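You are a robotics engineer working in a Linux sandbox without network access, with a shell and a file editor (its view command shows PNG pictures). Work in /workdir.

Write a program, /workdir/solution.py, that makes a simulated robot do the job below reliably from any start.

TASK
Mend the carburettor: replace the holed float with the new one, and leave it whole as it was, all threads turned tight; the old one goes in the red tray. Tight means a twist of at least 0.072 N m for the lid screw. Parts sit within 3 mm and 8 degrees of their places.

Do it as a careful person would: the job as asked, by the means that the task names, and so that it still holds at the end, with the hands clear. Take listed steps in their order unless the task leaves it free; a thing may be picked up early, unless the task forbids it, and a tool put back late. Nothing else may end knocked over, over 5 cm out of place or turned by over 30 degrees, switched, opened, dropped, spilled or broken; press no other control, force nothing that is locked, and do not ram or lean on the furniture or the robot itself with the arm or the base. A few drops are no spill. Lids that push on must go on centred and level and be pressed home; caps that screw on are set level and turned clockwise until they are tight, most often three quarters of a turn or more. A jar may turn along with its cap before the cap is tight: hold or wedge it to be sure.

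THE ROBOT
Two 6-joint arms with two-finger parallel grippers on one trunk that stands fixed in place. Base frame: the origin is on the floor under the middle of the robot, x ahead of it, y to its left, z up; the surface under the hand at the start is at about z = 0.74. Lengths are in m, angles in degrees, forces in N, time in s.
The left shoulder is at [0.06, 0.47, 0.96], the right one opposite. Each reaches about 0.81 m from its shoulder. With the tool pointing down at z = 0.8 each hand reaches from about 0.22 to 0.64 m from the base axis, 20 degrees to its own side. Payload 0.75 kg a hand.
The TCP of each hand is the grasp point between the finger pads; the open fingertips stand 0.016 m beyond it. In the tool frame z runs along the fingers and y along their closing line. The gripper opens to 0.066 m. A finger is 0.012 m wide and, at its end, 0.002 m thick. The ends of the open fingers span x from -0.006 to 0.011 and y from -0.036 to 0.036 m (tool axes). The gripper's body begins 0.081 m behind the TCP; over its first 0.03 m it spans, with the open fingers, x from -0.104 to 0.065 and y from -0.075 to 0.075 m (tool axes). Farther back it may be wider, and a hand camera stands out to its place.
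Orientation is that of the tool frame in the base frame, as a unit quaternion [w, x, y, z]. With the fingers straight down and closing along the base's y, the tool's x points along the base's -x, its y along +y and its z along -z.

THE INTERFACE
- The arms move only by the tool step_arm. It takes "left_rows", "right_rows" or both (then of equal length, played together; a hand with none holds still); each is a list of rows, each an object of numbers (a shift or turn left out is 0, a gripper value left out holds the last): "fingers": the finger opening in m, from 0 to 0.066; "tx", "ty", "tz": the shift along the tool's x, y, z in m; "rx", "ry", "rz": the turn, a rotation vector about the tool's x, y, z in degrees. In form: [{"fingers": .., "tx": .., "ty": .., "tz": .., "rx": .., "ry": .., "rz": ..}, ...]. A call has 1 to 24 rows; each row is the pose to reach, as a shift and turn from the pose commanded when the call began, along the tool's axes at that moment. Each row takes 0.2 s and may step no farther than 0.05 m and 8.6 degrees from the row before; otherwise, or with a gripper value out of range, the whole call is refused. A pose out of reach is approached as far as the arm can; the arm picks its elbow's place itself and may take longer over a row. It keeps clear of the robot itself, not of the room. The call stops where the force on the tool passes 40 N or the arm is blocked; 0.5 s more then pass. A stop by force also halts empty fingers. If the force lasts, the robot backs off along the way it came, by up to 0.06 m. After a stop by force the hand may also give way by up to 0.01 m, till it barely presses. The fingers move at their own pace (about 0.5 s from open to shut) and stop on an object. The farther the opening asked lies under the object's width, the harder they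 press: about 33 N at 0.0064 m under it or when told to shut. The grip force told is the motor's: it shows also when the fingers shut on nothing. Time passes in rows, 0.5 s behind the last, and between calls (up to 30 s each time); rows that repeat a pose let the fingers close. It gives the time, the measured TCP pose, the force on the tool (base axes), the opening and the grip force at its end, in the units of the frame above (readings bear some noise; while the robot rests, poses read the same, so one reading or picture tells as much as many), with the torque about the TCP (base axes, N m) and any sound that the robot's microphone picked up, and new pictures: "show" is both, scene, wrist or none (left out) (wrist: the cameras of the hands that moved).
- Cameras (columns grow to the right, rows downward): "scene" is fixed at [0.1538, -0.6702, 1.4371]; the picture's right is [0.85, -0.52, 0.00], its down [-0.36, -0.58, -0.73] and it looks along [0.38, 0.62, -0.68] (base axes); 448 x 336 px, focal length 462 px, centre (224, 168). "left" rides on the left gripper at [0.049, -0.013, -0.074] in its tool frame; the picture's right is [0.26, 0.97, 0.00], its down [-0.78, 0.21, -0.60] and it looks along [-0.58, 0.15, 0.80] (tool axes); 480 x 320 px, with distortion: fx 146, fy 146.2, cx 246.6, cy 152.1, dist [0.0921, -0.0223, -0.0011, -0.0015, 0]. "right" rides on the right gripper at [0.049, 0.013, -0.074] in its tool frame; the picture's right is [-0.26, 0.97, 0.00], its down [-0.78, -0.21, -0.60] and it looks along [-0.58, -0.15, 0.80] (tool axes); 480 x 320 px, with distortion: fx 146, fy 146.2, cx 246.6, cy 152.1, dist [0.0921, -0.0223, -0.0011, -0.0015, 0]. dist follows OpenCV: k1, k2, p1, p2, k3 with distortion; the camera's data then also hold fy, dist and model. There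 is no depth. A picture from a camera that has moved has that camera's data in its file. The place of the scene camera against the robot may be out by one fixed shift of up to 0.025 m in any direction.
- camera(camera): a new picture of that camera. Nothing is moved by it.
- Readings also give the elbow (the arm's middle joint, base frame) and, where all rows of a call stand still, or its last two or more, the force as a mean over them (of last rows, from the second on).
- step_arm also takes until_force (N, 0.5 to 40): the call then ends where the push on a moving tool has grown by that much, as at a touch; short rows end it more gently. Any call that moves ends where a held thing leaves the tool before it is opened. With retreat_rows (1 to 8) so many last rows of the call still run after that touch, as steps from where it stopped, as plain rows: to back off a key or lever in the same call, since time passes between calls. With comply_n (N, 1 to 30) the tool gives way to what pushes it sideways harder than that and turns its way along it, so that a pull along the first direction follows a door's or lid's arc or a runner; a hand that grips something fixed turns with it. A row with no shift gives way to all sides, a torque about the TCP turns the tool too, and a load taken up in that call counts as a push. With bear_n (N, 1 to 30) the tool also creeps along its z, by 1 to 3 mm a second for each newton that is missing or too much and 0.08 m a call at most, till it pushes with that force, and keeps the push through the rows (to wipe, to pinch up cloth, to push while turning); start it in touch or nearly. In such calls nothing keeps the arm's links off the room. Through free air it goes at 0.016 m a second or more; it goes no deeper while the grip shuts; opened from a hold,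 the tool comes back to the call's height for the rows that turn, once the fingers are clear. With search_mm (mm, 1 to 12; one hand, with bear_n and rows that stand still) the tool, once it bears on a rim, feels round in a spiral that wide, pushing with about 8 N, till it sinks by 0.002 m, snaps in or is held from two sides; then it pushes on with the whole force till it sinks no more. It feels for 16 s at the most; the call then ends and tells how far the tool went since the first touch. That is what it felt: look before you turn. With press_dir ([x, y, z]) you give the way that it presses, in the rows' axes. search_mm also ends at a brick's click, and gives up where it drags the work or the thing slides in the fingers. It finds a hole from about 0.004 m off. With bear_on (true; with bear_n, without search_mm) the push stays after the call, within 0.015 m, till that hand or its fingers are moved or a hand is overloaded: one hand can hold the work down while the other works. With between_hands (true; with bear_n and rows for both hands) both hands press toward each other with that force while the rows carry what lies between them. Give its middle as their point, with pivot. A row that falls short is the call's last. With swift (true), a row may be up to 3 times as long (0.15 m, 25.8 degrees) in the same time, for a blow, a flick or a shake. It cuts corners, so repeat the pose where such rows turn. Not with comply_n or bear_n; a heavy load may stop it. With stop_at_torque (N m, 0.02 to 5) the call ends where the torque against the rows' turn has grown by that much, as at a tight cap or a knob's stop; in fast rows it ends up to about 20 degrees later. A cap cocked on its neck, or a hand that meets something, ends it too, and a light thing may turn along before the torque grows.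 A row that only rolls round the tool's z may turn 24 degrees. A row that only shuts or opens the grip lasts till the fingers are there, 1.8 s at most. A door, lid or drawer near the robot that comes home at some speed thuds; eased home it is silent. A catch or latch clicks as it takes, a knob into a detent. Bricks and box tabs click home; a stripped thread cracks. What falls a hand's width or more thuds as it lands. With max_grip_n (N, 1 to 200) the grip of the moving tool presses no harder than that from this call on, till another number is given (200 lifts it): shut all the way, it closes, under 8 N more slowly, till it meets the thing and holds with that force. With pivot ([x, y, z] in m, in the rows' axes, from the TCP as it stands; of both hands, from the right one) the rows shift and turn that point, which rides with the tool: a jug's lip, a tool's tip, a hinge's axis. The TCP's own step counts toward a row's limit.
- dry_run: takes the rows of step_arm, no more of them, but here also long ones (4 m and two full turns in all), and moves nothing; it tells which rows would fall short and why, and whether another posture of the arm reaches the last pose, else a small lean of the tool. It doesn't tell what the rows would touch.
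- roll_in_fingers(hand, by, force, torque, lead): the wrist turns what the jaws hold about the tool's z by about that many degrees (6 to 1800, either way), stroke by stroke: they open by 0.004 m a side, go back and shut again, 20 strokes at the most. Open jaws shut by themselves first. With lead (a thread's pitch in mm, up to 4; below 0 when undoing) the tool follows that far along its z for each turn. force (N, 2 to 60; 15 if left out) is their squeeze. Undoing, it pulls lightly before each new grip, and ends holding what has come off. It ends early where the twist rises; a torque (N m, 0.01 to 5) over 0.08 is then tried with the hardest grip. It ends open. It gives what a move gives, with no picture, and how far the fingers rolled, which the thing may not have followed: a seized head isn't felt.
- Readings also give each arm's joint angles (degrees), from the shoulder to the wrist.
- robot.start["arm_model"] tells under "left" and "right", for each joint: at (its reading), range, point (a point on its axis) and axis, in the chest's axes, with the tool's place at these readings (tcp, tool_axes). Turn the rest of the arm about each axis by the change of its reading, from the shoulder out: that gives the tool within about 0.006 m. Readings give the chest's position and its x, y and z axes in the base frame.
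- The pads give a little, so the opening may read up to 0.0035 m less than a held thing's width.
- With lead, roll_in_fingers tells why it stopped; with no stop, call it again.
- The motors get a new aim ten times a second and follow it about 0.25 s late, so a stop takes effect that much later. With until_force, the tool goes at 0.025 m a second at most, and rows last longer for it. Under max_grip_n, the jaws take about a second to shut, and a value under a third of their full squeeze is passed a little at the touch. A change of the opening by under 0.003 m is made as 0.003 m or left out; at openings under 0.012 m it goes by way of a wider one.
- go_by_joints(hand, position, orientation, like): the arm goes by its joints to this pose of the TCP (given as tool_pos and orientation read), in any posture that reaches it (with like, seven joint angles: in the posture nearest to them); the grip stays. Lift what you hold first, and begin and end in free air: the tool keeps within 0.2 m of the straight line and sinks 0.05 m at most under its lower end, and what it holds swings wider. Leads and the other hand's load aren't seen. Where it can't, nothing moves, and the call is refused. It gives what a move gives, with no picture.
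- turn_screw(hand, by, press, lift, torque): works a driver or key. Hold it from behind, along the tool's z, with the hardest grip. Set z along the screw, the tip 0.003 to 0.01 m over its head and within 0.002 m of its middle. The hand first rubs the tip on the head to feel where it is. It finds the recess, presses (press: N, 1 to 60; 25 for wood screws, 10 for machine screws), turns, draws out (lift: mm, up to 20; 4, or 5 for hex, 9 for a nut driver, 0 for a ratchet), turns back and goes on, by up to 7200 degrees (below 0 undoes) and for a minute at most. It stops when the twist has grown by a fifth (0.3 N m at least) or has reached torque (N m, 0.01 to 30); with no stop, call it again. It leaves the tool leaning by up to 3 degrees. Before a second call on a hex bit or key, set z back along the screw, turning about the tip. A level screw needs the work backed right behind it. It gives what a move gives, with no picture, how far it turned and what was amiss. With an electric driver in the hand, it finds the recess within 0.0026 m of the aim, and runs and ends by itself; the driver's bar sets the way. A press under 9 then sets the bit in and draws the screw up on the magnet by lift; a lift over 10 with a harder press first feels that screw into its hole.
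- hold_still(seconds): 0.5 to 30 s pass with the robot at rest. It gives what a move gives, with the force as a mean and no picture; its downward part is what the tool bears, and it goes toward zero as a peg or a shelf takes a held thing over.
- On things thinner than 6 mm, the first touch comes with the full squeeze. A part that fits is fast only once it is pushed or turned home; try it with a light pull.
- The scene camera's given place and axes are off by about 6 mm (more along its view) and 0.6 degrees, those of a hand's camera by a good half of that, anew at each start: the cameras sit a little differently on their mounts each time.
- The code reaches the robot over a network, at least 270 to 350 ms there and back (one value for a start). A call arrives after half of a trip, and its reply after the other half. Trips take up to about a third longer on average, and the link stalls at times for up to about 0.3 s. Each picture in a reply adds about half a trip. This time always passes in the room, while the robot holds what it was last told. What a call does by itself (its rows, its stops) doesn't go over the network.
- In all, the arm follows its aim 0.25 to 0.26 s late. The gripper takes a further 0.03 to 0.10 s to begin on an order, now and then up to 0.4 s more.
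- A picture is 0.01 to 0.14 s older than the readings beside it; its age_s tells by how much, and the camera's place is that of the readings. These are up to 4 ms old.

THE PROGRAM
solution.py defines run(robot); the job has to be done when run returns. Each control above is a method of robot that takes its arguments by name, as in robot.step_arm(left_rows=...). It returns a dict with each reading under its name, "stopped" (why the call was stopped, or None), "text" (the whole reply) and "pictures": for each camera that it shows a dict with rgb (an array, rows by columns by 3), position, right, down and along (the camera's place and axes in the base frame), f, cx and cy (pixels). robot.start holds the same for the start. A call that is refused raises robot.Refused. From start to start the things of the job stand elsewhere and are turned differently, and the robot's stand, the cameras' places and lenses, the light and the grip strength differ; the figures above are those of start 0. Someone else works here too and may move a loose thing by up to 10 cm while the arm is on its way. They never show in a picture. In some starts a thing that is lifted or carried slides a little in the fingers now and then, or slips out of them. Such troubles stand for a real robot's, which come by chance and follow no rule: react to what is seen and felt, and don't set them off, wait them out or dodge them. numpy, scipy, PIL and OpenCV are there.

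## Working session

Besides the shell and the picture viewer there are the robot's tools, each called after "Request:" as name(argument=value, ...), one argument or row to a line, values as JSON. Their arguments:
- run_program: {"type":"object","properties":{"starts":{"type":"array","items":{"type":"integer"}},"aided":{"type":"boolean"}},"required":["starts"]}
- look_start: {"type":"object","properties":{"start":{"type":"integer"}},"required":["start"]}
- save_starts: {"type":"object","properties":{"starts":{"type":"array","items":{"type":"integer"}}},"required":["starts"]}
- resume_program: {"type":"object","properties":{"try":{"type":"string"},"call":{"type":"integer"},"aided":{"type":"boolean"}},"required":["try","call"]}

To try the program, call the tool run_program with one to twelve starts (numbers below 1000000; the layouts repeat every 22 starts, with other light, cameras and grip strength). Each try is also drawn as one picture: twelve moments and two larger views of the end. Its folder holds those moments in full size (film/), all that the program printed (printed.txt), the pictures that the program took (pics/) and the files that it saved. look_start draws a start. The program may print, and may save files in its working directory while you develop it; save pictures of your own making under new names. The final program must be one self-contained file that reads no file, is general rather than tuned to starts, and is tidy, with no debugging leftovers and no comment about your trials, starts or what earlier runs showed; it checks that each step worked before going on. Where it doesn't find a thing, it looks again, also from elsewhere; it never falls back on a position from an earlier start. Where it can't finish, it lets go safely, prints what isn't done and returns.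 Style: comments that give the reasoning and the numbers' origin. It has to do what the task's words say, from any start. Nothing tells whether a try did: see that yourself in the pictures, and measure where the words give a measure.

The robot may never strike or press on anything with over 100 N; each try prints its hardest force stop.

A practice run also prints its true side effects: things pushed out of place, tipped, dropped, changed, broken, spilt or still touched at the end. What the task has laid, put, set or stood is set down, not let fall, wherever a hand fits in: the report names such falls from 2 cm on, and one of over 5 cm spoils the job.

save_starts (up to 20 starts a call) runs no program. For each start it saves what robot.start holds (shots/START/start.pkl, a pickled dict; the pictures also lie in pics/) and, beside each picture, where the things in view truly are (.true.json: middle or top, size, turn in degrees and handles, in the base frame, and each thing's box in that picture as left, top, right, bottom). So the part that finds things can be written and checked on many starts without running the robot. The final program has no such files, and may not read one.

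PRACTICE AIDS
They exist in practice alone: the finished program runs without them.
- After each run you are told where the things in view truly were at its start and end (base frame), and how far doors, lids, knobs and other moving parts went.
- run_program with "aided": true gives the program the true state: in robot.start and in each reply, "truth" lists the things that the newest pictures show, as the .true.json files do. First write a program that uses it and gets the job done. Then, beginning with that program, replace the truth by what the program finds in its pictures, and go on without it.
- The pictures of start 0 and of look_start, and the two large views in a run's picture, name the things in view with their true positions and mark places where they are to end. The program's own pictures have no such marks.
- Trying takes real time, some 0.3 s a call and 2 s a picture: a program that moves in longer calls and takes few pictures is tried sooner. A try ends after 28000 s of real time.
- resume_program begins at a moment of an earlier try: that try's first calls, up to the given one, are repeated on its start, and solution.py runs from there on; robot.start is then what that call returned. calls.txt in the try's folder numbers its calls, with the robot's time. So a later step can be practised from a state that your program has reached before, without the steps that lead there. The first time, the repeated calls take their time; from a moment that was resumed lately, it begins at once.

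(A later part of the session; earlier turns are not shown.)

```bash
cd /workdir; cat src/f_job.py
```

```text
# -------------------------------------------------------------------- the job

class Job:
    """Takes the carburettor apart and puts it together again, one arm at a time."""

    STEEPEST = 38          # lean of the fingers, in degrees, at which the hand still clears the bench
    STEEPEST_IN_BORE = 24  # and at which they still fit into the chamber beside the float's stem
    STROKE = 88.0          # degrees; further round, the fingers would meet the lid's boss
    RISE = Screw.PITCH * STROKE / 360

    def __init__(self, robot):
        self.arms = [Arm(robot, "right"), Arm(robot, "left")]
        self.bench = Bench()
        self.arm = None  # the one that is over the bench
        self.calibrated = []
        self.block_home = None

    # -- arms

    def park(self, arm):
        """Draw an arm back to its own side, well over the bench."""
        point = np.array([0.25, 0.38 * arm.side, BENCH_HEIGHT + 0.26]) - arm.origin + arm.error[6:9]
        arm.travel(hand_pose(point, 0))

    def other_arm(self):
        return next(arm for arm in self.arms if arm is not self.arm)

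    def use(self, arm):
        """Make room for an arm, and calibrate it the first time."""
        if arm is not self.arm:
            self.park(self.arm or self.arms[1])
            self.arm = arm
        if arm not in self.calibrated:
            self.calibrate(arm)
            self.calibrated.append(arm)
        return arm

    def calibrate(self, arm):
        """Find the camera's place on the hand, and then the hand's place by the carburettor."""
        points = [(0.02, 0)] if self.calibrated else [(0.46, -0.1), (0.46, -0.25), (0.46, 0.05), (0.36, -0.1)]
        nominal, matched = arm.mount, 0.0
        for swing, point in itertools.product((0, 35, -35), points):
            arm.travel(arm.view_of(point, 0.22, swing))
            if matched < 0.6:
                shots = []
                for opening in (OPEN, 0.042, 0.02):
                    arm.set_fingers(opening)
                    shots.append((arm.look(), arm.opening))
                arm.mount, matched = fit_mount(nominal, shots)
            if self.bench.find_carburettor(arm):
                break
        else:
            raise Failure("the carburettor is nowhere to be seen")
        # Views from other sides tell the joints' offsets from one another.
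        for height, swing in ((0.17, -50 * arm.side), (0.15, 0), (0.19, 40 * arm.side)):
            arm.travel(arm.view_of((0.02, 0), height, swing))
            if not self.bench.look(arm).located and not self.bench.find_carburettor(arm):
                raise Failure("the carburettor cannot be made out from close by")

    def survey(self):
        bench, (right, left) = self.bench, self.arms
        self.use(right)
        left.origin = right.origin - right.error[6:9]
        for point in bench.VIEWS[1:4]:
            right.travel(right.view_of(point, 0.2))
            picture = bench.look(right)
            for thing in (bench.tray, bench.new_float, bench.block):
                bench.spot(right, picture, thing)
        for thing in (bench.tray, bench.new_float, bench.block):
            if thing.pose is None:
                self.find(thing)
        # Each screw goes to the arm that reaches it upright, or else to the right one.
        for screw in bench.screws:
            screw.arm = min(self.arms, key=lambda arm: max(arm.distance(bench.lid_hole(screw)[:3, 3]), 0.6))

    def find(self, thing):
        """Search for a thing with the arm at work, and then, if its hand is free, with the other."""
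        if self.bench.search(self.arm, thing):
            return
        if self.arm.held or not self.bench.search(self.use(self.other_arm()), thing):
            raise Failure(f"the {thing.name} is nowhere to be seen")

    def confirm(self, picture, thing):
        """Make sure that a thing on the bench is still where the hand is making for."""
        planned = thing.pose
        if not self.bench.spot(self.arm, picture, thing):
            self.find(thing)
            raise Mishap(f"the {thing.name} was not where it had been")
        if np.linalg.norm((thing.pose - planned)[:3, 3]) > 0.025:
            raise Mishap(f"the {thing.name} has been moved")

    def persist(self, step, *arguments):
        """Do a step, and after a mishap free the hand and begin it again."""
        for _ in range(5):
            try:
                return step(*arguments)
            except Mishap as mishap:
                trouble = mishap
                print(f"Trying again: {mishap}.")
                self.free_hand()
        raise Failure(str(trouble))

    def free_hand(self):
        """Set down whatever the hand holds, and raise it."""
        arm = self.arm
        if not arm.held:
            arm.set_fingers(max(arm.opening, 0.014))
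        arm.move(arm.within_reach(shift(z=0.02) @ arm.tool()), pace=0.006)
        if arm.held and arm.held not in self.bench.screws:
            self.set_aside(arm, [arm])

    # -- carrying

    def hand_yaw(self, arm, thing, T):
        """How the hand is turned at a thing's pose: leaning outward then reaches farthest."""
        bearing = arm.bearing(T[:3, 3])
        if thing is self.bench.lid and max(arm.distance([T[:2, 3], (0, 0)])) < UPRIGHT_REACH + 0.015:
            return yaw_of(T) - 90 * arm.side  # the camera is then over an ear, and sees how the lid is turned
        if thing is self.bench.block:
            # The jaws span it only crosswise, but turn it square from 20 degrees off.
            off = wrap(yaw_of(T) - bearing, 180)
            play = 0 if arm.distance(T[:3, 3]) < UPRIGHT_REACH else 20
            return bearing + off - np.clip(off, -play, play)
        return bearing

    def lean_for(self, arm, thing, T):
        """The least lean at which an arm can lift a thing straight up from a pose, and some to spare."""
        yaw = self.hand_yaw(arm, thing, T)
        point = thing.grip_point(T) + (0, 0, 0.045)
        for lean in range(0, self.STEEPEST + 1, 2):
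            if arm.posture(hand_pose(point, yaw, lean, thing.pad)) is not None:
                return lean + 2 * (lean > 0)
        return np.inf

    def grip(self, arm, thing, T):
        """Shut the fingers on a thing that stands at a pose, and note how it sits in them."""
        arm.set_fingers(0)
        if abs(arm.opening - thing.width) > 0.0025:
            arm.set_fingers(thing.opening)
            raise Mishap(f"the fingers missed the {thing.name}")
        thing.hold = self.hold_of(arm, thing, T)
        thing.pose, thing.seated, arm.held = None, False, thing

    def hold_of(self, arm, thing, T):
        """The pads centre a thing and bring its axis into their plane."""
        tool = arm.tool()
        point = apply(inverse(tool), thing.grip_point(T)) * (1, 0, 1)
        lean = np.degrees(np.arctan2(-tool[2, 0], -tool[2, 2]))
        yaw = yaw_of(T) - yaw_of(tool @ DOWN)
        if thing is self.bench.block:
            yaw = 180 * round(yaw / 180)
        return shift(*point) @ DOWN @ turn("y", lean) @ turn("z", yaw) @ shift(z=-thing.grip_height)

    def release(self, arm):
        """Open the fingers and lift them off; returns the thing."""
        thing, arm.held = arm.held, None
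        T = arm.tool() @ thing.hold
        thing.yaw = yaw_of(T)
        thing.pose = shift(*T[:3, 3]) @ turn("z", thing.yaw)
        arm.set_fingers(min(thing.opening, thing.width + 0.014))
        arm.move(arm.within_reach(shift(z=0.025) @ arm.tool(), thing.pad), pace=0.005)
        return thing

    def pick(self, arm, thing, lean):
        def target(height):
            point = thing.grip_point(thing.pose) + (0, 0, height)
            return hand_pose(point, self.hand_yaw(arm, thing, thing.pose), lean, thing.pad)

        def check():
            picture = self.bench.look(arm)
            if not thing.seated and thing is not self.bench.old_float:
                self.confirm(picture, thing)

        self.use(arm)
        arm.travel(arm.within_reach(target(0.075), thing.pad), fingers=thing.opening)
        check()
        arm.move(target(0.028), pace=0.01)
        check()
        arm.settle(target(0.022), 1.2 * MM, 2.5 * MM)
        arm.move(target(0), pace=0.004)
        arm.settle(target(0), 1.5 * MM, 1.2 * MM, tries=4)
        lifted = target(0.045)
        self.grip(arm, thing, thing.pose)
        arm.move(lifted, pace=0.005)

    def holding_at(self, arm, T, yaw=None):
        """The tool's pose that brings the held thing to T, or turned about T's axis so that the hand has `yaw`."""
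        tool = T @ inverse(arm.held.hold)
        if yaw is not None:
            tool = T @ turn("z", yaw - yaw_of(tool @ DOWN)) @ inverse(arm.held.hold)
        return tool

    def lower(self, arm, target):
        """Bring the tool down to a pose, or until it rests; returns how far above the pose that is.

        Friction swamps the force readings, but the arm is soft: each millimetre too deep presses with 0.5 N.
        """
        for beyond in (0.003, 0.006, 0.009):
            arm.move(shift(z=-beyond) @ target, pace=0.003, touching=True)
            height = arm.tool()[2, 3] - target[2, 3]
            if height < 1.5 * MM:
                break
        return height

    def set_down(self, arm, T, yaw):
        target = self.holding_at(arm, T, yaw)
        arm.move(arm.within_reach(shift(z=0.012) @ target, arm.held.pad), pace=0.01)
        self.lower(arm, arm.within_reach(shift(z=-0.002) @ target, arm.held.pad))
        return self.release(arm)

    def set_aside(self, arm, arms):
        """Stand the held thing on a free spot that the given arms can reach."""
        bench, thing, spot = self.bench, arm.held, None
        for point in bench.VIEWS:
            last, spot = spot, bench.free_spot(thing, arms)
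            if spot is None:
                arm.travel(arm.view_of(point, 0.2))
            elif last is not None and np.linalg.norm((spot - last)[:3, 3]) < 0.03:
                break  # it is still free when seen from above it
            else:
                above = self.holding_at(arm, shift(z=0.115) @ spot, self.hand_yaw(arm, thing, spot))
                arm.travel(arm.within_reach(above))
            bench.look(arm)
        if spot is None:
            raise Failure(f"there is no room to set the {thing.name} down")
        self.set_down(arm, spot, self.hand_yaw(arm, thing, spot))

    def put_in_tray(self, arm):
        bench, tray = self.bench, self.bench.tray
        for _ in range(3):
            planned = tray.pose
            yaw = arm.bearing(planned[:3, 3])
            arm.travel(arm.within_reach(self.holding_at(arm, shift(z=0.09) @ planned, yaw)))
            if not bench.spot(arm, bench.look(arm), tray):
                self.find(tray)
            if np.linalg.norm((tray.pose - planned)[:3, 3]) < 0.02:
                break
        floor = tray.pose @ shift(z=TRAY_FLOOR * MM)
        if arm.posture(self.holding_at(arm, floor, yaw)) is None:
            floor = shift(*-0.02 * unit(arm.offset(floor[:3, 3]))) @ floor  # 8 mm are still left to the wall
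        if arm.posture(self.holding_at(arm, floor, yaw)) is None:
            raise Mishap("the tray is out of this hand's reach")
        self.set_down(arm, floor, yaw)

    def fit_in(self, arm, seat, depth, yaw):
        """Lower the held thing straight into the chamber, which it enters by `depth`."""
        bench, thing = self.bench, arm.held

        def target(height):
            return arm.within_reach(self.holding_at(arm, shift(z=height) @ seat, yaw), thing.pad)

        arm.travel(target(depth + 0.025))
        bench.fit_hold(arm, bench.look(arm))
        for _ in range(4):
            arm.move(target(depth + 0.008), pace=0.006)
            picture = bench.look(arm)
            bench.fit_hold(arm, picture)
            arm.settle(target(depth + 0.005), 0.7 * MM, 1.5 * MM, 0.7, tries=15)
            # A deep part is tried at the mouth first, so that a miss presses no harder.
            stages = [depth - 0.006, 0] if depth > 0.01 else [0]
            if picture.located and all(self.lower(arm, target(height)) < 2.5 * MM + depth / 20 for height in stages):
                self.release(arm)
                thing.pose, thing.seated = seat, True
                return
        raise Mishap(f"the {thing.name} will not go in")

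    def carry(self, thing, goal, put):
        """Bring a thing to the pose goal() and put(arm) it there; by way of the bench if no arm reaches both."""
        for _ in range(3):
            if thing.pose is None:
                self.find(thing)
            leans = {arm: (self.lean_for(arm, thing, thing.pose), self.lean_for(arm, thing, goal()))
                     for arm in self.arms}
            arm = min(self.arms, key=lambda a: max(leans[a]) + 5 * (a is not self.arm))
            in_bore = thing.seated or np.linalg.norm(goal()[:2, 3]) < MM
            if max(leans[arm]) <= (self.STEEPEST_IN_BORE if in_bore else self.STEEPEST):
                self.pick(arm, thing, max(leans[arm]))
                return put(arm)
            self.move_aside(thing, [min(self.arms, key=lambda a: leans[a][1])])
        raise Failure(f"neither arm can bring the {thing.name} to its place")

    def move_aside(self, thing, takers):
        """Move a thing to a free spot within easy reach of the arms that will need it."""
        if thing.pose is None:
            self.find(thing)
        leans = {arm: self.lean_for(arm, thing, thing.pose) for arm in self.arms}
        arm = min(self.arms, key=lambda a: leans[a] + 5 * (a is not self.arm))
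        arms = [a for a in self.arms if a is arm or a in takers]
        spot, lean = self.bench.free_spot(thing, arms), leans[arm]
        if spot is not None:
            lean = max(lean, self.lean_for(arm, thing, spot))
        if np.isinf(lean):
            raise Failure(f"the {thing.name} is out of reach")
        self.pick(arm, thing, lean)
        self.set_aside(arm, arms)

    # -- screws

    def at_head(self, arm, screw, hole, height, yaw, lean=0.0):
        """The fingers round a screw's head that stands `height` over a hole."""
        point = screw.grip_point(shift(z=height) @ hole)
        target = arm.within_reach(hand_pose(point, yaw, lean, screw.pad), screw.pad)
        # Leaning lowers a corner of the open fingertips, 7 mm from their middle.
        return shift(z=0.007 * np.sin(np.radians(tilt_of(target @ DOWN)))) @ target

    def approach(self, arm, target, opening):
        """Bring the open fingers to a pose just over a screw, without brushing it."""
        if np.linalg.norm(arm.miss(target)[3:5]) > 0.025:
            arm.travel(shift(z=0.02) @ target, fingers=opening)
            self.bench.look(arm)
        else:
            arm.set_fingers(opening)
            rise = (target - arm.tool())[2, 3]
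            if rise > 0.004:
                arm.move(shift(z=rise) @ arm.tool(), pace=0.004)
        arm.move(target, pace=0.006)

    def inspect(self, arm, screw):
        """Look at a screw in the lid from close above, and measure how far its head stands out."""
        bench, hole = self.bench, self.bench.lid_hole(screw)
        for yaw in (-90, -70, -110):
            self.approach(arm, self.at_head(arm, screw, hole, 0.014, yaw * arm.side), screw.opening)
            picture = bench.look(arm)
            lift = bench.head_lift(arm, picture, hole)
            if picture.located and lift is not None:
                screw.lift = float(np.clip(lift, 0, Screw.TRAVEL))
                return lift
        raise Failure(f"the {screw.name} cannot be seen in the lid")

    def straddle(self, arm, screw, hole):
        """Lower the open fingers on either side of a screw's head until their tips rest; returns whether they do.

        Only 2.8 mm of the head are straight-sided, and touch gives the height better than sight does.
        """
        yaw = -90 * arm.side
        arm.settle(self.at_head(arm, screw, hole, 0.013, yaw), 1.0 * MM, 3 * MM)
        return self.lower(arm, self.at_head(arm, screw, hole, 0, yaw)) < 1.5 * MM

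    def swivel(self, arm, screw, degrees, fingers, pace=20.0):
        """Turn the hand about a screw in the lid; returns whether it ends round the head with its tips on the lid."""
        rest = self.at_head(arm, screw, self.bench.lid_hole(screw), -MM, -90 * arm.side)
        arm.swivel(rest, screw.pad, degrees, fingers, pace)
        off = apply(arm.tool(), screw.pad) - apply(rest, screw.pad)
        # A tip that has come down on the head stands at least 2.8 mm higher.
        return np.linalg.norm(off[:2]) < 2.5 * MM and off[2] < 1.6 * MM + screw.lift / 2 and tilt_of(arm.tool() @ DOWN) < 3

    def regrip(self, arm, screw, sense):
        """Bring the open fingers round a screw's head, ready for a stroke."""
        hole, yaw = self.bench.lid_hole(screw), -90 * arm.side - sense * self.STROKE / 2
        for attempt in range(9):
            if attempt % 3 == 2:
                self.inspect(arm, screw)
            if apply(arm.tool(), screw.pad)[2] > hole[2, 3] + 0.011:
                self.straddle(arm, screw, hole)
            if self.swivel(arm, screw, yaw - yaw_of(arm.tool() @ DOWN), screw.opening):
                return
        raise Mishap(f"the fingers will not settle round the {screw.name}")

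    def stroke(self, arm, screw, sense, degrees=STROKE, pace=20.0):
        """Turn a screw by a stroke of the wrist: anticlockwise for sense 1, clockwise for -1."""
        for attempt in range(6):
            if attempt % 2:
                self.inspect(arm, screw)
            self.regrip(arm, screw, sense)
            self.swivel(arm, screw, sense * degrees, 0, pace)
            if abs(arm.opening - screw.width) < 1.2 * MM:
                screw.lift = float(np.clip(screw.lift + sense * self.RISE, 0, Screw.TRAVEL))
                return
        raise Mishap(f"the fingers keep missing the {screw.name}")

    def wind(self, arm, screw, sense, strokes, pace=20.0):
        for _ in range(strokes):
            self.stroke(arm, screw, sense, pace=pace)

    def draw_out(self, arm, screw):
        """Pull lightly on a screw while turning it; returns whether it came."""
        self.stroke(arm, screw, 1, self.STROKE - 25)
        low, point = arm.tool(), apply(arm.tool(), screw.pad)
        screw.hold = self.hold_of(arm, screw, self.bench.lid_hole(screw) @ shift(z=Screw.TRAVEL))
        # The arm is so soft that a thread which still holds just keeps it down.
        arm.move(shift(*point) @ shift(z=0.009) @ turn("z", 20) @ shift(*-point) @ low, pace=0.003, touching=True)
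        if arm.opening > screw.width / 2 and arm.tool()[2, 3] - low[2, 3] > 0.004:
            screw.seated, arm.held = False, screw
            arm.move(arm.within_reach(shift(z=0.012) @ arm.tool(), screw.pad), pace=0.004)
            return True
        self.lower(arm, low)
        return False

    def plant(self, arm, screw, hole, loose=None):
        """Stand the held screw in hole(screw), of a `loose` thing if given. With 1 mm of play it may take some pecks."""
        def target(height, aside=0.0):
            T = shift(*hole(screw)[:3, 3]) @ shift(y=aside, z=height + SHANK * MM)
            return arm.within_reach(self.holding_at(arm, T, -90 * arm.side), apply(screw.hold, (0, 0, -SHANK * MM)))

        def depth():
            return (hole(screw)[:3, 3] - apply(arm.tool() @ screw.hold, (0, 0, -SHANK * MM)))[2]

        def check():
            picture = self.bench.look(arm)
            if loose:
                self.confirm(picture, loose)
            return picture

        arm.travel(target(0.045))
        check()
        # The pads fix the screw's tip crosswise, but along them it may have tipped unseen.
        for aside in MM * np.array([0, 0, 1, -1, 0, 2, -2, 1, -1, 3, -3, 0, 4, -4, 2, -2]):
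            arm.move(target(0.007), pace=0.008)
            self.bench.fit_hold(arm, check())
            arm.settle(target(0.003, aside), 0.5 * MM, 1 * MM, tries=15)
            arm.move(target(-0.005, aside), pace=0.002)
            if depth() > 0.002:
                arm.move(target(-0.009, aside), pace=0.002)
                if depth() > 0.0045:
                    self.release(arm).pose = None
                    return
            arm.move(shift(z=0.008) @ arm.tool(), pace=0.004)
        raise Failure(f"the {screw.name} will not go into its hole")

    def block_in_reach(self):
        block = self.bench.block
        return max(screw.arm.distance(block.pose[:3, 3]) for screw in self.bench.screws) < UPRIGHT_REACH + 0.015

    def bring_block(self):
        """The screws go into the block upright, so it must stand near enough for that."""
        block = self.bench.block
        if block.pose is None:
            self.find(block)
        if not self.block_in_reach():
            self.block_home = block.pose if self.block_home is None else self.block_home
            self.move_aside(block, [screw.arm for screw in self.bench.screws])

    def unscrew(self, arm, screw):
        """Undo a screw until it comes away in the fingers."""
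        for _ in range(8):
            lift = self.inspect(arm, screw)
            if lift > 0.9 * MM:
                break
            self.wind(arm, screw, 1, 3, pace=4.0)  # a tight screw gives way only slowly to fingers
            self.wind(arm, screw, 1, 9)
        else:
            raise Failure(f"the {screw.name} will not come undone")
        for _ in range(8):
            self.wind(arm, screw, 1, max(round((Screw.TRAVEL - screw.lift) / self.RISE), 0) + 2)
            if self.draw_out(arm, screw):
                return
        raise Failure(f"the {screw.name} will not come out")

    def take_out(self, screw):
        """Unscrew a screw and stand it in the block."""
        if screw.arm.held and not self.block_in_reach():
            self.put_back(screw)  # the block has been moved away, and the hand is needed to fetch it
        if screw.seated:
            self.bring_block()
            self.unscrew(self.use(screw.arm), screw)
        self.plant(screw.arm, screw, self.bench.block_hole, self.bench.block)
        screw.parked = True

    def fetch(self, arm, screw):
        """Take a screw from the block."""
        bench = self.bench
        for height, go in ((0.05, arm.travel), (0.016, arm.move)):
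            go(self.at_head(arm, screw, bench.block_hole(screw), height, -90 * arm.side), screw.opening)
            self.confirm(bench.look(arm), bench.block)
        hole = bench.block_hole(screw)
        if not self.straddle(arm, screw, hole):
            raise Mishap(f"the fingers landed on the {screw.name}")
        self.grip(arm, screw, hole @ shift(z=BLOCK_LIFT * MM))
        screw.parked = False
        arm.move(shift(z=0.02) @ arm.tool(), pace=0.003)

    def put_back(self, screw):
        """Take a screw from the block and stand it in its hole in the lid."""
        if screw.parked:
            self.bring_block()
            self.fetch(self.use(screw.arm), screw)
        self.plant(screw.arm, screw, self.bench.lid_hole)
        screw.seated, screw.lift = True, Screw.TRAVEL

    def tighten(self, screw):
        """Run a screw down until its head is on the lid, and then turn it tight."""
        arm = self.use(screw.arm)
        for _ in range(8):
            if self.inspect(arm, screw) < 0.7 * MM:
                break
            self.wind(arm, screw, -1, max(round(screw.lift / self.RISE) - 2, 4))
        else:
            raise Failure(f"the {screw.name} does not go down its thread")
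        if screw.owed is None:
            self.wind(arm, screw, -1, 8)
            screw.owed = int(np.clip(6 + 2.5 * (33 - arm.grip), 6, 40))
        while screw.owed:
            self.stroke(arm, screw, -1, pace=4.0)
            screw.owed -= 1
        self.inspect(arm, screw)

    # -- steps

    def remove_lid(self):
        self.move_aside(self.bench.lid, [])

    def remove_old_float(self):
        bench = self.bench
        self.carry(bench.old_float, lambda: bench.tray.pose, self.put_in_tray)

    def fit_new_float(self):
        seat, depth = shift(z=CHAMBER_FLOOR * MM), (RIM - CHAMBER_FLOOR) * MM
        self.carry(self.bench.new_float, lambda: seat, lambda arm: self.fit_in(arm, seat, depth, arm.bearing((0, 0))))

    def replace_lid(self):
        bench = self.bench
        self.carry(bench.lid, lambda: SEAT, lambda arm: self.fit_in(arm, SEAT, SPIGOT * MM, None))
        arm = self.arm
        # From here the camera looks straight down on the lid, which shows clear of the fingers.
        arm.move(arm.within_reach(hand_pose((0, -0.035 * arm.side, 0.125), -90 * arm.side)), 0.03)
        if not bench.check_lid(arm):
            raise Mishap("the lid does not sit square on the chamber")

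    def return_block(self):
        block, home = self.bench.block, self.block_home

        def put(arm):
            yaw = self.hand_yaw(arm, block, home)
            arm.travel(arm.within_reach(self.holding_at(arm, shift(z=0.06) @ home, yaw)))
            self.set_down(arm, home, yaw)

        if home is not None:
            self.carry(block, lambda: home, put)

    def steps(self):
        right, left = self.bench.screws
        return [
            ("find the carburettor and the parts", self.survey),
            ("take the right screw out", self.take_out, right),
            ("take the left screw out", self.take_out, left),
            ("lift the lid off", self.remove_lid),
            ("put the holed float in the red tray", self.remove_old_float),
            ("put the new float in the chamber", self.fit_new_float),
            ("put the lid back on", self.replace_lid),
            ("put the left screw back", self.put_back, left),
            ("put the right screw back", self.put_back, right),
            ("tighten the right screw", self.tighten, right),
            ("tighten the left screw", self.tighten, left),
            ("put the screw block back", self.return_block),
        ]


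def run(robot):
    job = Job(robot)
    steps = job.steps()
    try:
        while steps:
            job.persist(*steps[0][1:])
            steps.pop(0)
        print("The carburettor is mended.")
    except (Failure, robot.Refused) as trouble:
        print(f"Giving up: {trouble}. Not done: " + "; ".join(step[0] for step in steps) + ".")
    try:
        job.free_hand()
        if job.arm.held:
            job.set_aside(job.arm, [job.arm])
        job.park(job.arm)
    except (Failure, robot.Refused) as trouble:
        print(f"The hand could not be drawn back: {trouble}.")
```

```bash
cd /workdir; cat src/e_things.py; cat src/c_models.py
```

```text
# --------------------------------------------------------------------- things

class Thing:
    """A loose thing: its shape, how it is gripped, and where it is."""

    def __init__(self, name, solids, grip_height=0.0, pad=(0, 0, 0), width=0.0, opening=0.0, foot=0.0):
        self.name, self.solids = name, solids
        self.grip_height = grip_height * MM  # this point of its axis goes to ...
        self.pad = np.array(pad) * MM        # ... this point between the fingertips
        self.width, self.opening = width * MM, opening * MM
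        self.foot = foot * MM                # how far it reaches below its frame
        points = np.vstack([solid.points for solid in solids])
        self.size = np.ptp(points, axis=0)
        self.radius = np.linalg.norm(points[:, :2], axis=1).max()
        self.pose = None   # where it stands, if that is known
        self.hold = None   # its pose in the tool, while a hand has it
        self.yaw = 0.0     # as last seen, to tell its two alike ends apart
        self.seated = False  # in its place on the carburettor

    def grip_point(self, T):
        return apply(T, (0, 0, self.grip_height))


class Screw(Thing):
    PITCH = 0.7 * MM   # an M4 thread
    TRAVEL = 3.5 * MM  # how far the head rises until the thread lets go

    def __init__(self, side):
        # The fingertips, which are centred at x = 3 mm, come down to 1.7 mm above the head's under face.
        super().__init__("left screw" if side > 0 else "right screw", SCREW, 3.7, (3, 0, 14), 7.7, 14, SHANK)
        self.side = side
        self.lift = 0.0    # of its head over the lid
        self.owed = None   # slow strokes that it still needs to be tight
        self.arm = None    # the one that turns it
        self.parked = False  # in the block


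class Bench:
    """What is known of the bench and the things on it, and how the hand cameras find it out."""

    CELL = 5 * MM
    # Points to look at, round the carburettor, when searching.
    VIEWS = MM * np.array([(0, 0), (20, 130), (30, -150), (-130, 0), (110, 120), (110, -90),
                           (-120, 160), (-100, -200), (40, 240), (60, -260)])

    def __init__(self):
        self.lid = Thing("lid", LID, 17, (2, 0, 11), 22.5, 40, SPIGOT)
        self.old_float = Thing("holed float", DULL_FLOAT, 40, (2, 0, 9), 10.2, 25)
        self.new_float = Thing("new float", FLOAT, 40, (2, 0, 9), 10.2, 30)
        self.block = Thing("screw block", BLOCK, 7.5, (3, 0, 14), 31.5, 60)
        self.tray = Thing("red tray", TRAY)
        self.screws = [Screw(-1), Screw(1)]
        self.things = [self.lid, self.old_float, self.new_float, self.block, self.tray, *self.screws]
        self.lid.pose, self.old_float.pose = SEAT, shift(z=CHAMBER_FLOOR * MM)
        for thing in (self.lid, self.old_float, *self.screws):
            thing.seated = True
        xs, ys = np.arange(-0.3, 0.2, self.CELL), np.arange(-0.35, 0.35, self.CELL)
        self.cells = np.stack(np.meshgrid(xs, ys, [0.0], indexing="ij"), -1)[:, :, 0]
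        self.bare = np.zeros(self.cells.shape[:2], bool)

    # -- where things are

    def lid_hole(self, screw):
        return SEAT @ shift(y=screw.side * SCREW_Y * MM, z=LID_TOP * MM)

    def block_hole(self, screw):
        return self.block.pose @ shift(x=screw.side * BLOCK_HOLE * MM, z=BLOCK_TOP * MM)

    def place_of(self, arm, thing):
        if thing is arm.held:
            return arm.tool() @ thing.hold
        if thing in self.screws and thing.seated:
            return self.lid_hole(thing) @ shift(z=thing.lift)
        if thing in self.screws and thing.parked and self.block.pose is not None:
            return self.block_hole(thing) @ shift(z=BLOCK_LIFT * MM)
        return thing.pose

    def solids(self, arm, *without):
        """The known things in the frame of an arm's camera."""
        to_camera = inverse(arm.camera())
        places = [(thing, self.place_of(arm, thing)) for thing in self.things if thing not in without]
        return [(solid, to_camera @ T) for thing, T in places if T is not None for solid in thing.solids]

    def surroundings(self, arm, *without):
        """All that may hide something or stand behind it."""
        to_camera = inverse(arm.camera())
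        return self.solids(arm, *without) + [(solid, to_camera) for solid in BODY] + arm.fingers()

    # -- looking

    def locate(self, arm, picture, reaches):
        """Learn the arm's true pose from the carburettor, which is bolted down."""
        if self.lid.seated:
            return arm.locate(picture, BODY + moved(LID, self.lid.pose), self.solids(arm, self.lid), reaches)
        return arm.locate(picture, BODY, self.solids(arm), reaches)

    def look(self, arm):
        picture = arm.look()
        picture.located = any(self.locate(arm, picture, reaches).used for reaches in ((4, 3, 2), (9, 6, 4, 3, 2)))
        picture.names = colour_names(picture, arm.camera())
        if arm.tool()[2, 3] > 0.13:
            self.map_bare(arm, picture)
        return picture

    def find_carburettor(self, arm):
        """Put the work frame on the blue patch that has the carburettor's outline.

        The engine's base and the leaflet's drawings are blue too, but fail the outline.
        """
        picture, camera = arm.look(), arm.camera()
        names = colour_names(picture, camera)
        best, most, origins = None, 40, [arm.origin]
        for plate, length, width in patches(picture, camera, names == "blue", 0.005, gap=9):
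            if 0.07 < length < 0.2 and width > 0.04:
                origins.append(arm.origin + (plate[:3, 3] - BODY[0].points.mean(0)) * (1, 1, 0))
        for origin in origins:
            trial = copy.copy(arm)
            trial.origin = origin
            fit = self.locate(trial, picture, (12, 8, 5, 3, 2))
            if fit.used and fit.matched > most:
                best, most = trial, fit.matched
        if best:
            arm.origin, arm.error, arm.doubt = best.origin, best.error, best.doubt
        return best is not None

    def fit_thing(self, arm, picture, thing, guess, spread, reaches):
        """The pose of a thing near a guess and how much outline bears it out; None if it isn't there."""
        riders = [screw for screw in self.screws if screw.parked] if thing is self.block else []
        others, to_camera = self.surroundings(arm, thing, *riders), inverse(arm.camera())
        fit = fit_model(picture, thing.solids, lambda v: to_camera @ guess @ small_move(v), spread, others, reaches)
        T = guess @ small_move(fit.values)
        scene = [(solid, to_camera @ T) for solid in thing.solids] + others
        if fit.matched >= 12 and fit.share >= 0.6 and colour_share(picture, picture.names, scene,
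                                                                    len(thing.solids)) >= 0.55:
            return T, fit.matched
        return None

    def spot(self, arm, picture, thing):
        """Find a thing that stands on the bench: where it was last, or else anywhere in the picture."""
        def standing(T, yaw):
            return shift(T[0, 3], T[1, 3], thing.foot + np.clip(T[2, 3] - thing.foot, -2 * MM, 2 * MM)) @ turn("z", yaw)

        # The arm's idea of the bench's height is good to 2 mm, of its level to a third of a degree.
        spread = [0.005, 0.005, 0.15, 8 * MM, 8 * MM, 2 * MM]
        found = []
        if thing.pose is not None:
            found.append(self.fit_thing(arm, picture, thing, standing(thing.pose, thing.yaw), spread, (6, 4, 3, 2)))
        if not any(found):
            long_way = 90 * (thing.size[1] > thing.size[0] + MM)
            mask = picture.names == thing.solids[0].colour
            for patch, length, width in patches(picture, arm.camera(), mask, thing.size[2] / 2):
                sizes = np.array([length, width]) / np.sort(thing.size[:2])[::-1]
                if 0.6 < sizes.min() and sizes.max() < 2.2 and np.linalg.norm(patch[:2, 3]) < 0.36:
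                    yaw = thing.yaw + wrap(yaw_of(patch) - long_way - thing.yaw, 180)
                    found.append(self.fit_thing(arm, picture, thing, standing(patch @ shift(z=thing.foot), yaw), spread, (8, 5, 3, 2)))
        if any(found):
            thing.pose = max(filter(None, found), key=lambda result: result[1])[0]
            thing.yaw = yaw_of(thing.pose)
        return any(found)

    def search(self, arm, thing):
        """Look round the bench for a thing, beginning where it was last; returns whether it was found."""
        last = [] if thing.pose is None else [thing.pose[:2, 3]]
        for point in last + list(self.VIEWS):
            arm.travel(arm.view_of(point, 0.2), fingers=None if arm.held else 0.02)
            if self.spot(arm, self.look(arm), thing):
                return True
        thing.pose = None
        return False

    def fit_hold(self, arm, picture):
        """Measure how the held thing sits in the fingers. The pads leave it free to slide and to tip between them."""
        thing = arm.held
        about = shift(*thing.pad)
        # Tipping and sliding along the line of sight look much alike, so it counts
        # as upright as it was picked up unless that leaves the outline unexplained.
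        stages = [(0.015, (3, 2, 2)), (0.3, (8, 5, 3, 2, 2))]
        others, spacing, needed = self.surroundings(arm, thing), 2.0, 15
        if thing in self.screws:
            # It is too small for its tipping to show, and the fingers' rough hulls would mask it.
            stages, others, spacing = stages[:1], others[:-len(arm.fingers())], 1.0
        if thing is self.lid:
            stages, needed = [(tipping, (6,) + reaches) for tipping, reaches in stages], 30

        def hold(v):
            return about @ small_move(v) @ inverse(about) @ thing.hold

        for tipping, reaches in stages:
            spread = [0.003, tipping, 0.12 if thing is self.lid else 0.01, 2 * MM, 0.3 * MM, 1.2 * MM]
            fit = fit_model(picture, thing.solids, lambda v: inverse(arm.mount) @ hold(v), spread, others, reaches, spacing)
            if fit.matched >= needed and fit.share >= 0.6:
                thing.hold = hold(fit.values)
                return True
        return False

    def check_lid(self, arm):
        """Whether the lid lies flat on the chamber with its holes over the threads, to half a millimetre."""
        self.lid.seated = False
        picture = self.look(arm)
        self.lid.seated = True
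        to_camera = inverse(arm.camera())
        fit = fit_model(picture, LID, lambda v: to_camera @ SEAT @ small_move(v),
                        [0.05, 0.05, 0.15, 1.5 * MM, 1.5 * MM, 2 * MM], self.surroundings(arm, self.lid), (7, 4, 3, 2, 2))
        off = small_move(fit.values)
        home = (picture.located and fit.matched >= 30 and abs(yaw_of(off)) < 1.3 and tilt_of(off) < 3
                and np.linalg.norm(off[:3, 3]) < 2 * MM)
        self.lid.pose = SEAT if home else SEAT @ off
        return home

    def head_lift(self, arm, picture, hole):
        """How far a screw's head stands over the mouth of a hole; None if there is no head.

        The head is some 12 pixels wide and full of highlights, so the middle of its
        brass patch says more than its edges do: it is good to about 0.5 mm.
        """
        lifts = np.arange(-3, 9, 0.1) * MM
        middles = apply(inverse(arm.camera()) @ hole, np.outer(lifts + 1.7 * MM, (0, 0, 1)))
        pixels = picture.project(middles)
        steps = np.arange(-14, 14.01, 0.25)
        window = pixels[len(lifts) // 2] + np.stack(np.meshgrid(steps, steps), -1)
        shades = picture.sample(window, chroma(cv2.GaussianBlur(picture.rgb, (0, 0), 0.6)))
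        yellow = shades[..., 0] - shades[..., 1]
        count, index = cv2.connectedComponents((yellow > np.median(yellow) + 0.45).astype(np.uint8))
        radius = picture.focal[0] * HEAD_RADIUS * MM / middles[0, 2]
        for k in range(1, count):
            patch = cv2.moments(cv2.convexHull(window[index == k].astype(np.float32)))
            if 0.5 < patch["m00"] / (np.pi * radius ** 2) < 1.6:
                misses = np.linalg.norm(pixels - np.array([patch["m10"], patch["m01"]]) / patch["m00"], axis=1)
                if misses.min() < 2:
                    return lifts[np.argmin(misses)]
        return None

    # -- free room

    def map_bare(self, arm, picture):
        """Note which cells of the bench show nothing but bench."""
        points = apply(inverse(arm.camera()), self.cells.reshape(-1, 3))
        pixels = picture.project(points)
        seen = np.flatnonzero(picture.shows(pixels) & (points[:, 2] > 0.1) & (np.linalg.norm(points, axis=1) < 0.45))
        solids = self.surroundings(arm)
        for margin in ((5, 5), (5, -5), (-5, 5), (-5, -5), (0, 0)):  # known things' edges blur into the bench
            seen = seen[first_hits(picture.rays(pixels[seen] + margin), solids)[0] < 0]
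        # The screwdriver's shaft mirrors the bench's colour, but shows as a thin line.
        light = picture.rgb.mean(2).astype(np.uint8)
        line = np.abs(np.log((cv2.GaussianBlur(light, (3, 3), 0) + 10.0) / (cv2.medianBlur(light, 15) + 10.0))) > 0.2
        plain = cv2.erode(((picture.names == "bench") & ~line).astype(np.uint8), np.ones((3, 3), np.uint8))
        columns, rows = pixels[seen].round().astype(int).T
        self.bare.flat[seen] = plain[rows, columns]

    def room(self, moving):
        """For each cell, the distance to the nearest thing other than `moving`, or to what hasn't been seen."""
        room = cv2.distanceTransform(np.pad(self.bare, 1).astype(np.uint8), cv2.DIST_L2, 5)[1:-1, 1:-1] * self.CELL
        for thing in self.things:
            if thing is not moving and thing.pose is not None:
                beyond = np.abs(apply(inverse(thing.pose), self.cells)[..., :2]) - thing.size[:2] / 2
                room = np.minimum(room, np.linalg.norm(np.maximum(beyond, 0), axis=-1))
        return room

    def free_spot(self, thing, arms):
        """A free place for a thing, as easy as may be for the given arms to reach."""
        room, needed = self.room(thing), max(thing.radius, 0.025) + 0.01
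        # The hand needs more room beside the carburettor, which is taller than the fingers are long.
        near = np.linalg.norm(self.cells - BODY[0].points.mean(0), axis=-1)
        cost = 0.3 * near + 3 * np.maximum(0.14 - near, 0) - np.minimum(room, needed + 0.025)
        cost += sum(3 * np.maximum(arm.distance(self.cells) - UPRIGHT_REACH + 0.02, 0) for arm in arms)
        cost[(room < needed) | (self.cells[..., 0] > 0.04)] = np.inf  # the leaflet stands behind
        if np.isinf(cost.min()):
            return None
        return shift(*self.cells.reshape(-1, 3)[np.argmin(cost)]) @ shift(z=thing.foot)


# -------------------------------------------------------------------- models
# Sizes in mm, measured by fitting these shapes to close pictures from many sides.
# The work frame has its origin on the bench under the middle of the float
# chamber, x toward the brass cap, y along the lid's two screws and z up.

RIM = 64.0         # top of the chamber's flange, where the lid lies
LID_TOP = 5.0      # above the rim: the face under the screw heads
BOSS_TOP = 25.0    # above the rim: the boss that the lid is lifted by
SCREW_Y = 31.0     # the screws stand this far to either side
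SPIGOT = 4.0       # how far the lid reaches into the chamber


def diamond(radius, ear, low, high):
    return np.vstack([drum(radius, low, high)] + [drum(ear, low, high, 0, y, 16) for y in (-SCREW_Y, SCREW_Y)])


def pipe(*stations):
    """Part of the air passage, along y, from (radius, y) stations."""
    return np.vstack([ring(r, y, 52, 46, 16)[:, [0, 2, 1]] for r, y in stations])


BODY = [
    Solid(box((-36, 81), (-51.9, 61.2), (0, 4.7)), "blue"),
    *[Solid(drum(5.9, 4.7, 8.8, x, y, 12), "grey") for x in (-25.5, 15.6) for y in (-41.5, 51)],
    Solid(box((32.8, 71.8), (42.5, 51.4), (4.7, 64)), "blue"),
    Solid(drum(15, 4.7, 26), "blue", outline=False),
    Solid(drum(23.2, 25.4, 53), "grey"),
    Solid(diamond(23.5, 6.7, 53, RIM), "grey"),
    Solid(drum(14.8, 80.1, 86.8, 52.1, -0.3), "brass"),
    Solid(drum(2.8, 86, 99, 52, 0, 8), "brass", outline=False),
    Solid(drum(12.5, 45, 81, 52, 0, 16), "grey", outline=False),
    Solid(pipe((15.5, 42), (15.5, -25))),
    Solid(pipe((15.5, -22), (21, -44))),
    Solid(box((15, 45), (-9, 9), (30, 52))),
]

# The lid's frame lies in its under face.
LID = [
    Solid(diamond(23.5, 7, 0, LID_TOP), "grey"),
    Solid(drum(11.5, LID_TOP, BOSS_TOP), "grey"),
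    Solid(drum(3.5, BOSS_TOP, 36, sides=16), "brass", outline=False),
]
SEAT = shift(z=RIM * MM)


# A screw's frame lies in the under face of its head.
SHANK = 10.0
HEAD_RADIUS = 4.1
SCREW = [Solid(np.vstack([drum(HEAD_RADIUS, 0, 2.8, sides=24), ring(3, 4.9, sides=24)]), "brass"),
         Solid(drum(2.2, -SHANK, 0, sides=16), "brass")]

# The frames of these lie in their under faces.
FLOAT = [Solid(np.vstack([ring(15.5, 0), drum(17, 1.5, 24.5), ring(15.5, 26)]), "brass"),
         Solid(drum(5.2, 26, 47), "brass")]
DULL_FLOAT = [Solid(s.points / MM) for s in FLOAT]
CHAMBER_FLOOR = 30.0
TRAY = [Solid(np.vstack([box((-55, 55), (-41, 41), (0, 22)), box((-51, 51), (-45, 45), (0, 22))]), "red")]
TRAY_FLOOR = 4.0
BLOCK_TOP = 12.0
BLOCK = [Solid(np.vstack([box((-35, 35), (-13.5, 13.5), (0, BLOCK_TOP)),
                          box((-32.5, 32.5), (-16, 16), (0, BLOCK_TOP))]), "wood")]
BLOCK_HOLE = 18.0  # its two holes lie this far from its middle
BLOCK_LIFT = 2.7   # a screw's head stands this far over it


def moved(solids, T):
    return [Solid(apply(T, s.points) / MM, s.colour, s.outline) for s in solids]


# A finger in the tool's frame, with its pad in the plane y = 0.
TIP = 16 * MM  # the fingertips stand this far beyond the TCP
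FINGER_EDGES = MM * np.array([
    [(9.1, 3.2, 13.1), (14.1, 13.0, -11.0)],    # along its back
    [(6.5, 0.2, 16.0), (0.9, 0.1, 15.8)],       # across its tip
    [(-1.9, 0.2, 13.8), (-16.0, 4.1, -26.0)],   # along its pad, far from the camera
])
FINGER_HULLS = [
    np.vstack([box((-2, 9.5), (-1, 3), (17,)), box((-16, 17), (2, 18), (-20,))]),
    np.vstack([box((-16, 17), (2, 18), (-20,)), box((-24, 26), (5, 45), (-42,)), box((25,), (4, 45), (-25,))]),
    box((-30, 26), (4, 45), (-42, -80)),
]
FINGERS = {side: [Solid(hull * (1, side, 1)) for hull in FINGER_HULLS] for side in (-1, 1)}


def finger_outline(picture, mount, opening):
    """Points along the fingers' straight edges (tool frame), with their outward normals in the picture."""
    points, normals = [], []
    to_camera = inverse(mount)
    for side in (-1, 1):
        for (a, b), count, outward in zip(FINGER_EDGES, (14, 4, 20), (-side, side, side)):
            line = (np.linspace(a, b, count) + (0, opening / 2, 0)) * (1, side, 1)
            along = unit(np.gradient(picture.project(apply(to_camera, line)), axis=0))
            points.append(line)
            normals.append(along[:, ::-1] * (-1, 1) * outward)
    return np.vstack(points), np.vstack(normals)


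def fit_mount(nominal, shots):
    """Find the camera's true place on the hand from (picture, opening) shots of the fingers, the widest first.

    Returns the mount and the share of the fingers' outline that was matched.
    """
    def mount_of(values):
        return shift(*values[3:]) @ nominal @ small_move(np.r_[values[:3], 0, 0, 0])

    def difference(a, b):
        """The fingers are grey and may be as bright as the bench, so hue counts more than brightness."""
        step = a - b
        return np.linalg.norm(step - 0.7 * step.mean(-1, keepdims=True), axis=-1)

    # A mount is off by up to about 10 mm, too far to match edges at once: try a grid first.
    steps = np.arange(-12, 12.1, 1.5) * MM
    grid = np.stack(np.meshgrid(steps, steps, steps), -1).reshape(-1, 3)
    score = -(grid ** 2).sum(1) / (12 * MM) ** 2
    for picture, opening in shots:
        points, normals = finger_outline(picture, nominal, opening)
        pixels = picture.project(apply(inverse(nominal), points[None] - grid[:, None]))
        inner, outer = (picture.sample(pixels + k * normals) for k in (-2, 2))
        # Beside a finger lies the same background as in the widest shot; beside one of its facets it doesn't.
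        changed = difference(outer, shots[0][0].sample(pixels + 2 * normals))
        score += (np.minimum(difference(inner, outer), 15) - np.minimum(changed, 15)).sum(1) / 15
    values = np.r_[0, 0, 0, grid[np.argmax(score)]]

    prior = np.diag(1 / np.array([np.radians(0.3)] * 3 + [4 * MM] * 3) ** 2)
    for reach in (3, 2, 1.5, 1.5):
        matches = []
        for picture, opening in shots:
            points, normals = finger_outline(picture, mount_of(values), opening)
            pixels = picture.project(apply(inverse(mount_of(values)), points))
            offsets = np.arange(-reach - 1.5, reach + 1.51, 0.5)
            colours = picture.profiles(pixels, normals, offsets)
            rise = difference(colours[:, 4:], colours[:, :-4])
            index = np.argmax(rise[:, 1:-1], 1) + 1
            edges = pixels + normals * (offsets[index + 2] + peak_offsets(rise, index, 0.5))[:, None]
            found = picture.shows(pixels) & (rise.max(1) > 6)
            matches.append((picture, points[found], edges[found], normals[found]))

        def misses(v):
            to_camera = inverse(mount_of(v))
            return np.concatenate([((picture.project(apply(to_camera, points)) - edges) * normals).sum(1)
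                                   for picture, points, edges, normals in matches])

        values, _, _ = robust_steps(misses, values, prior, max(reach / 6, 0.3))
    return mount_of(values), (np.abs(misses(values)) < 0.7).sum() / (len(shots) * len(points))
```

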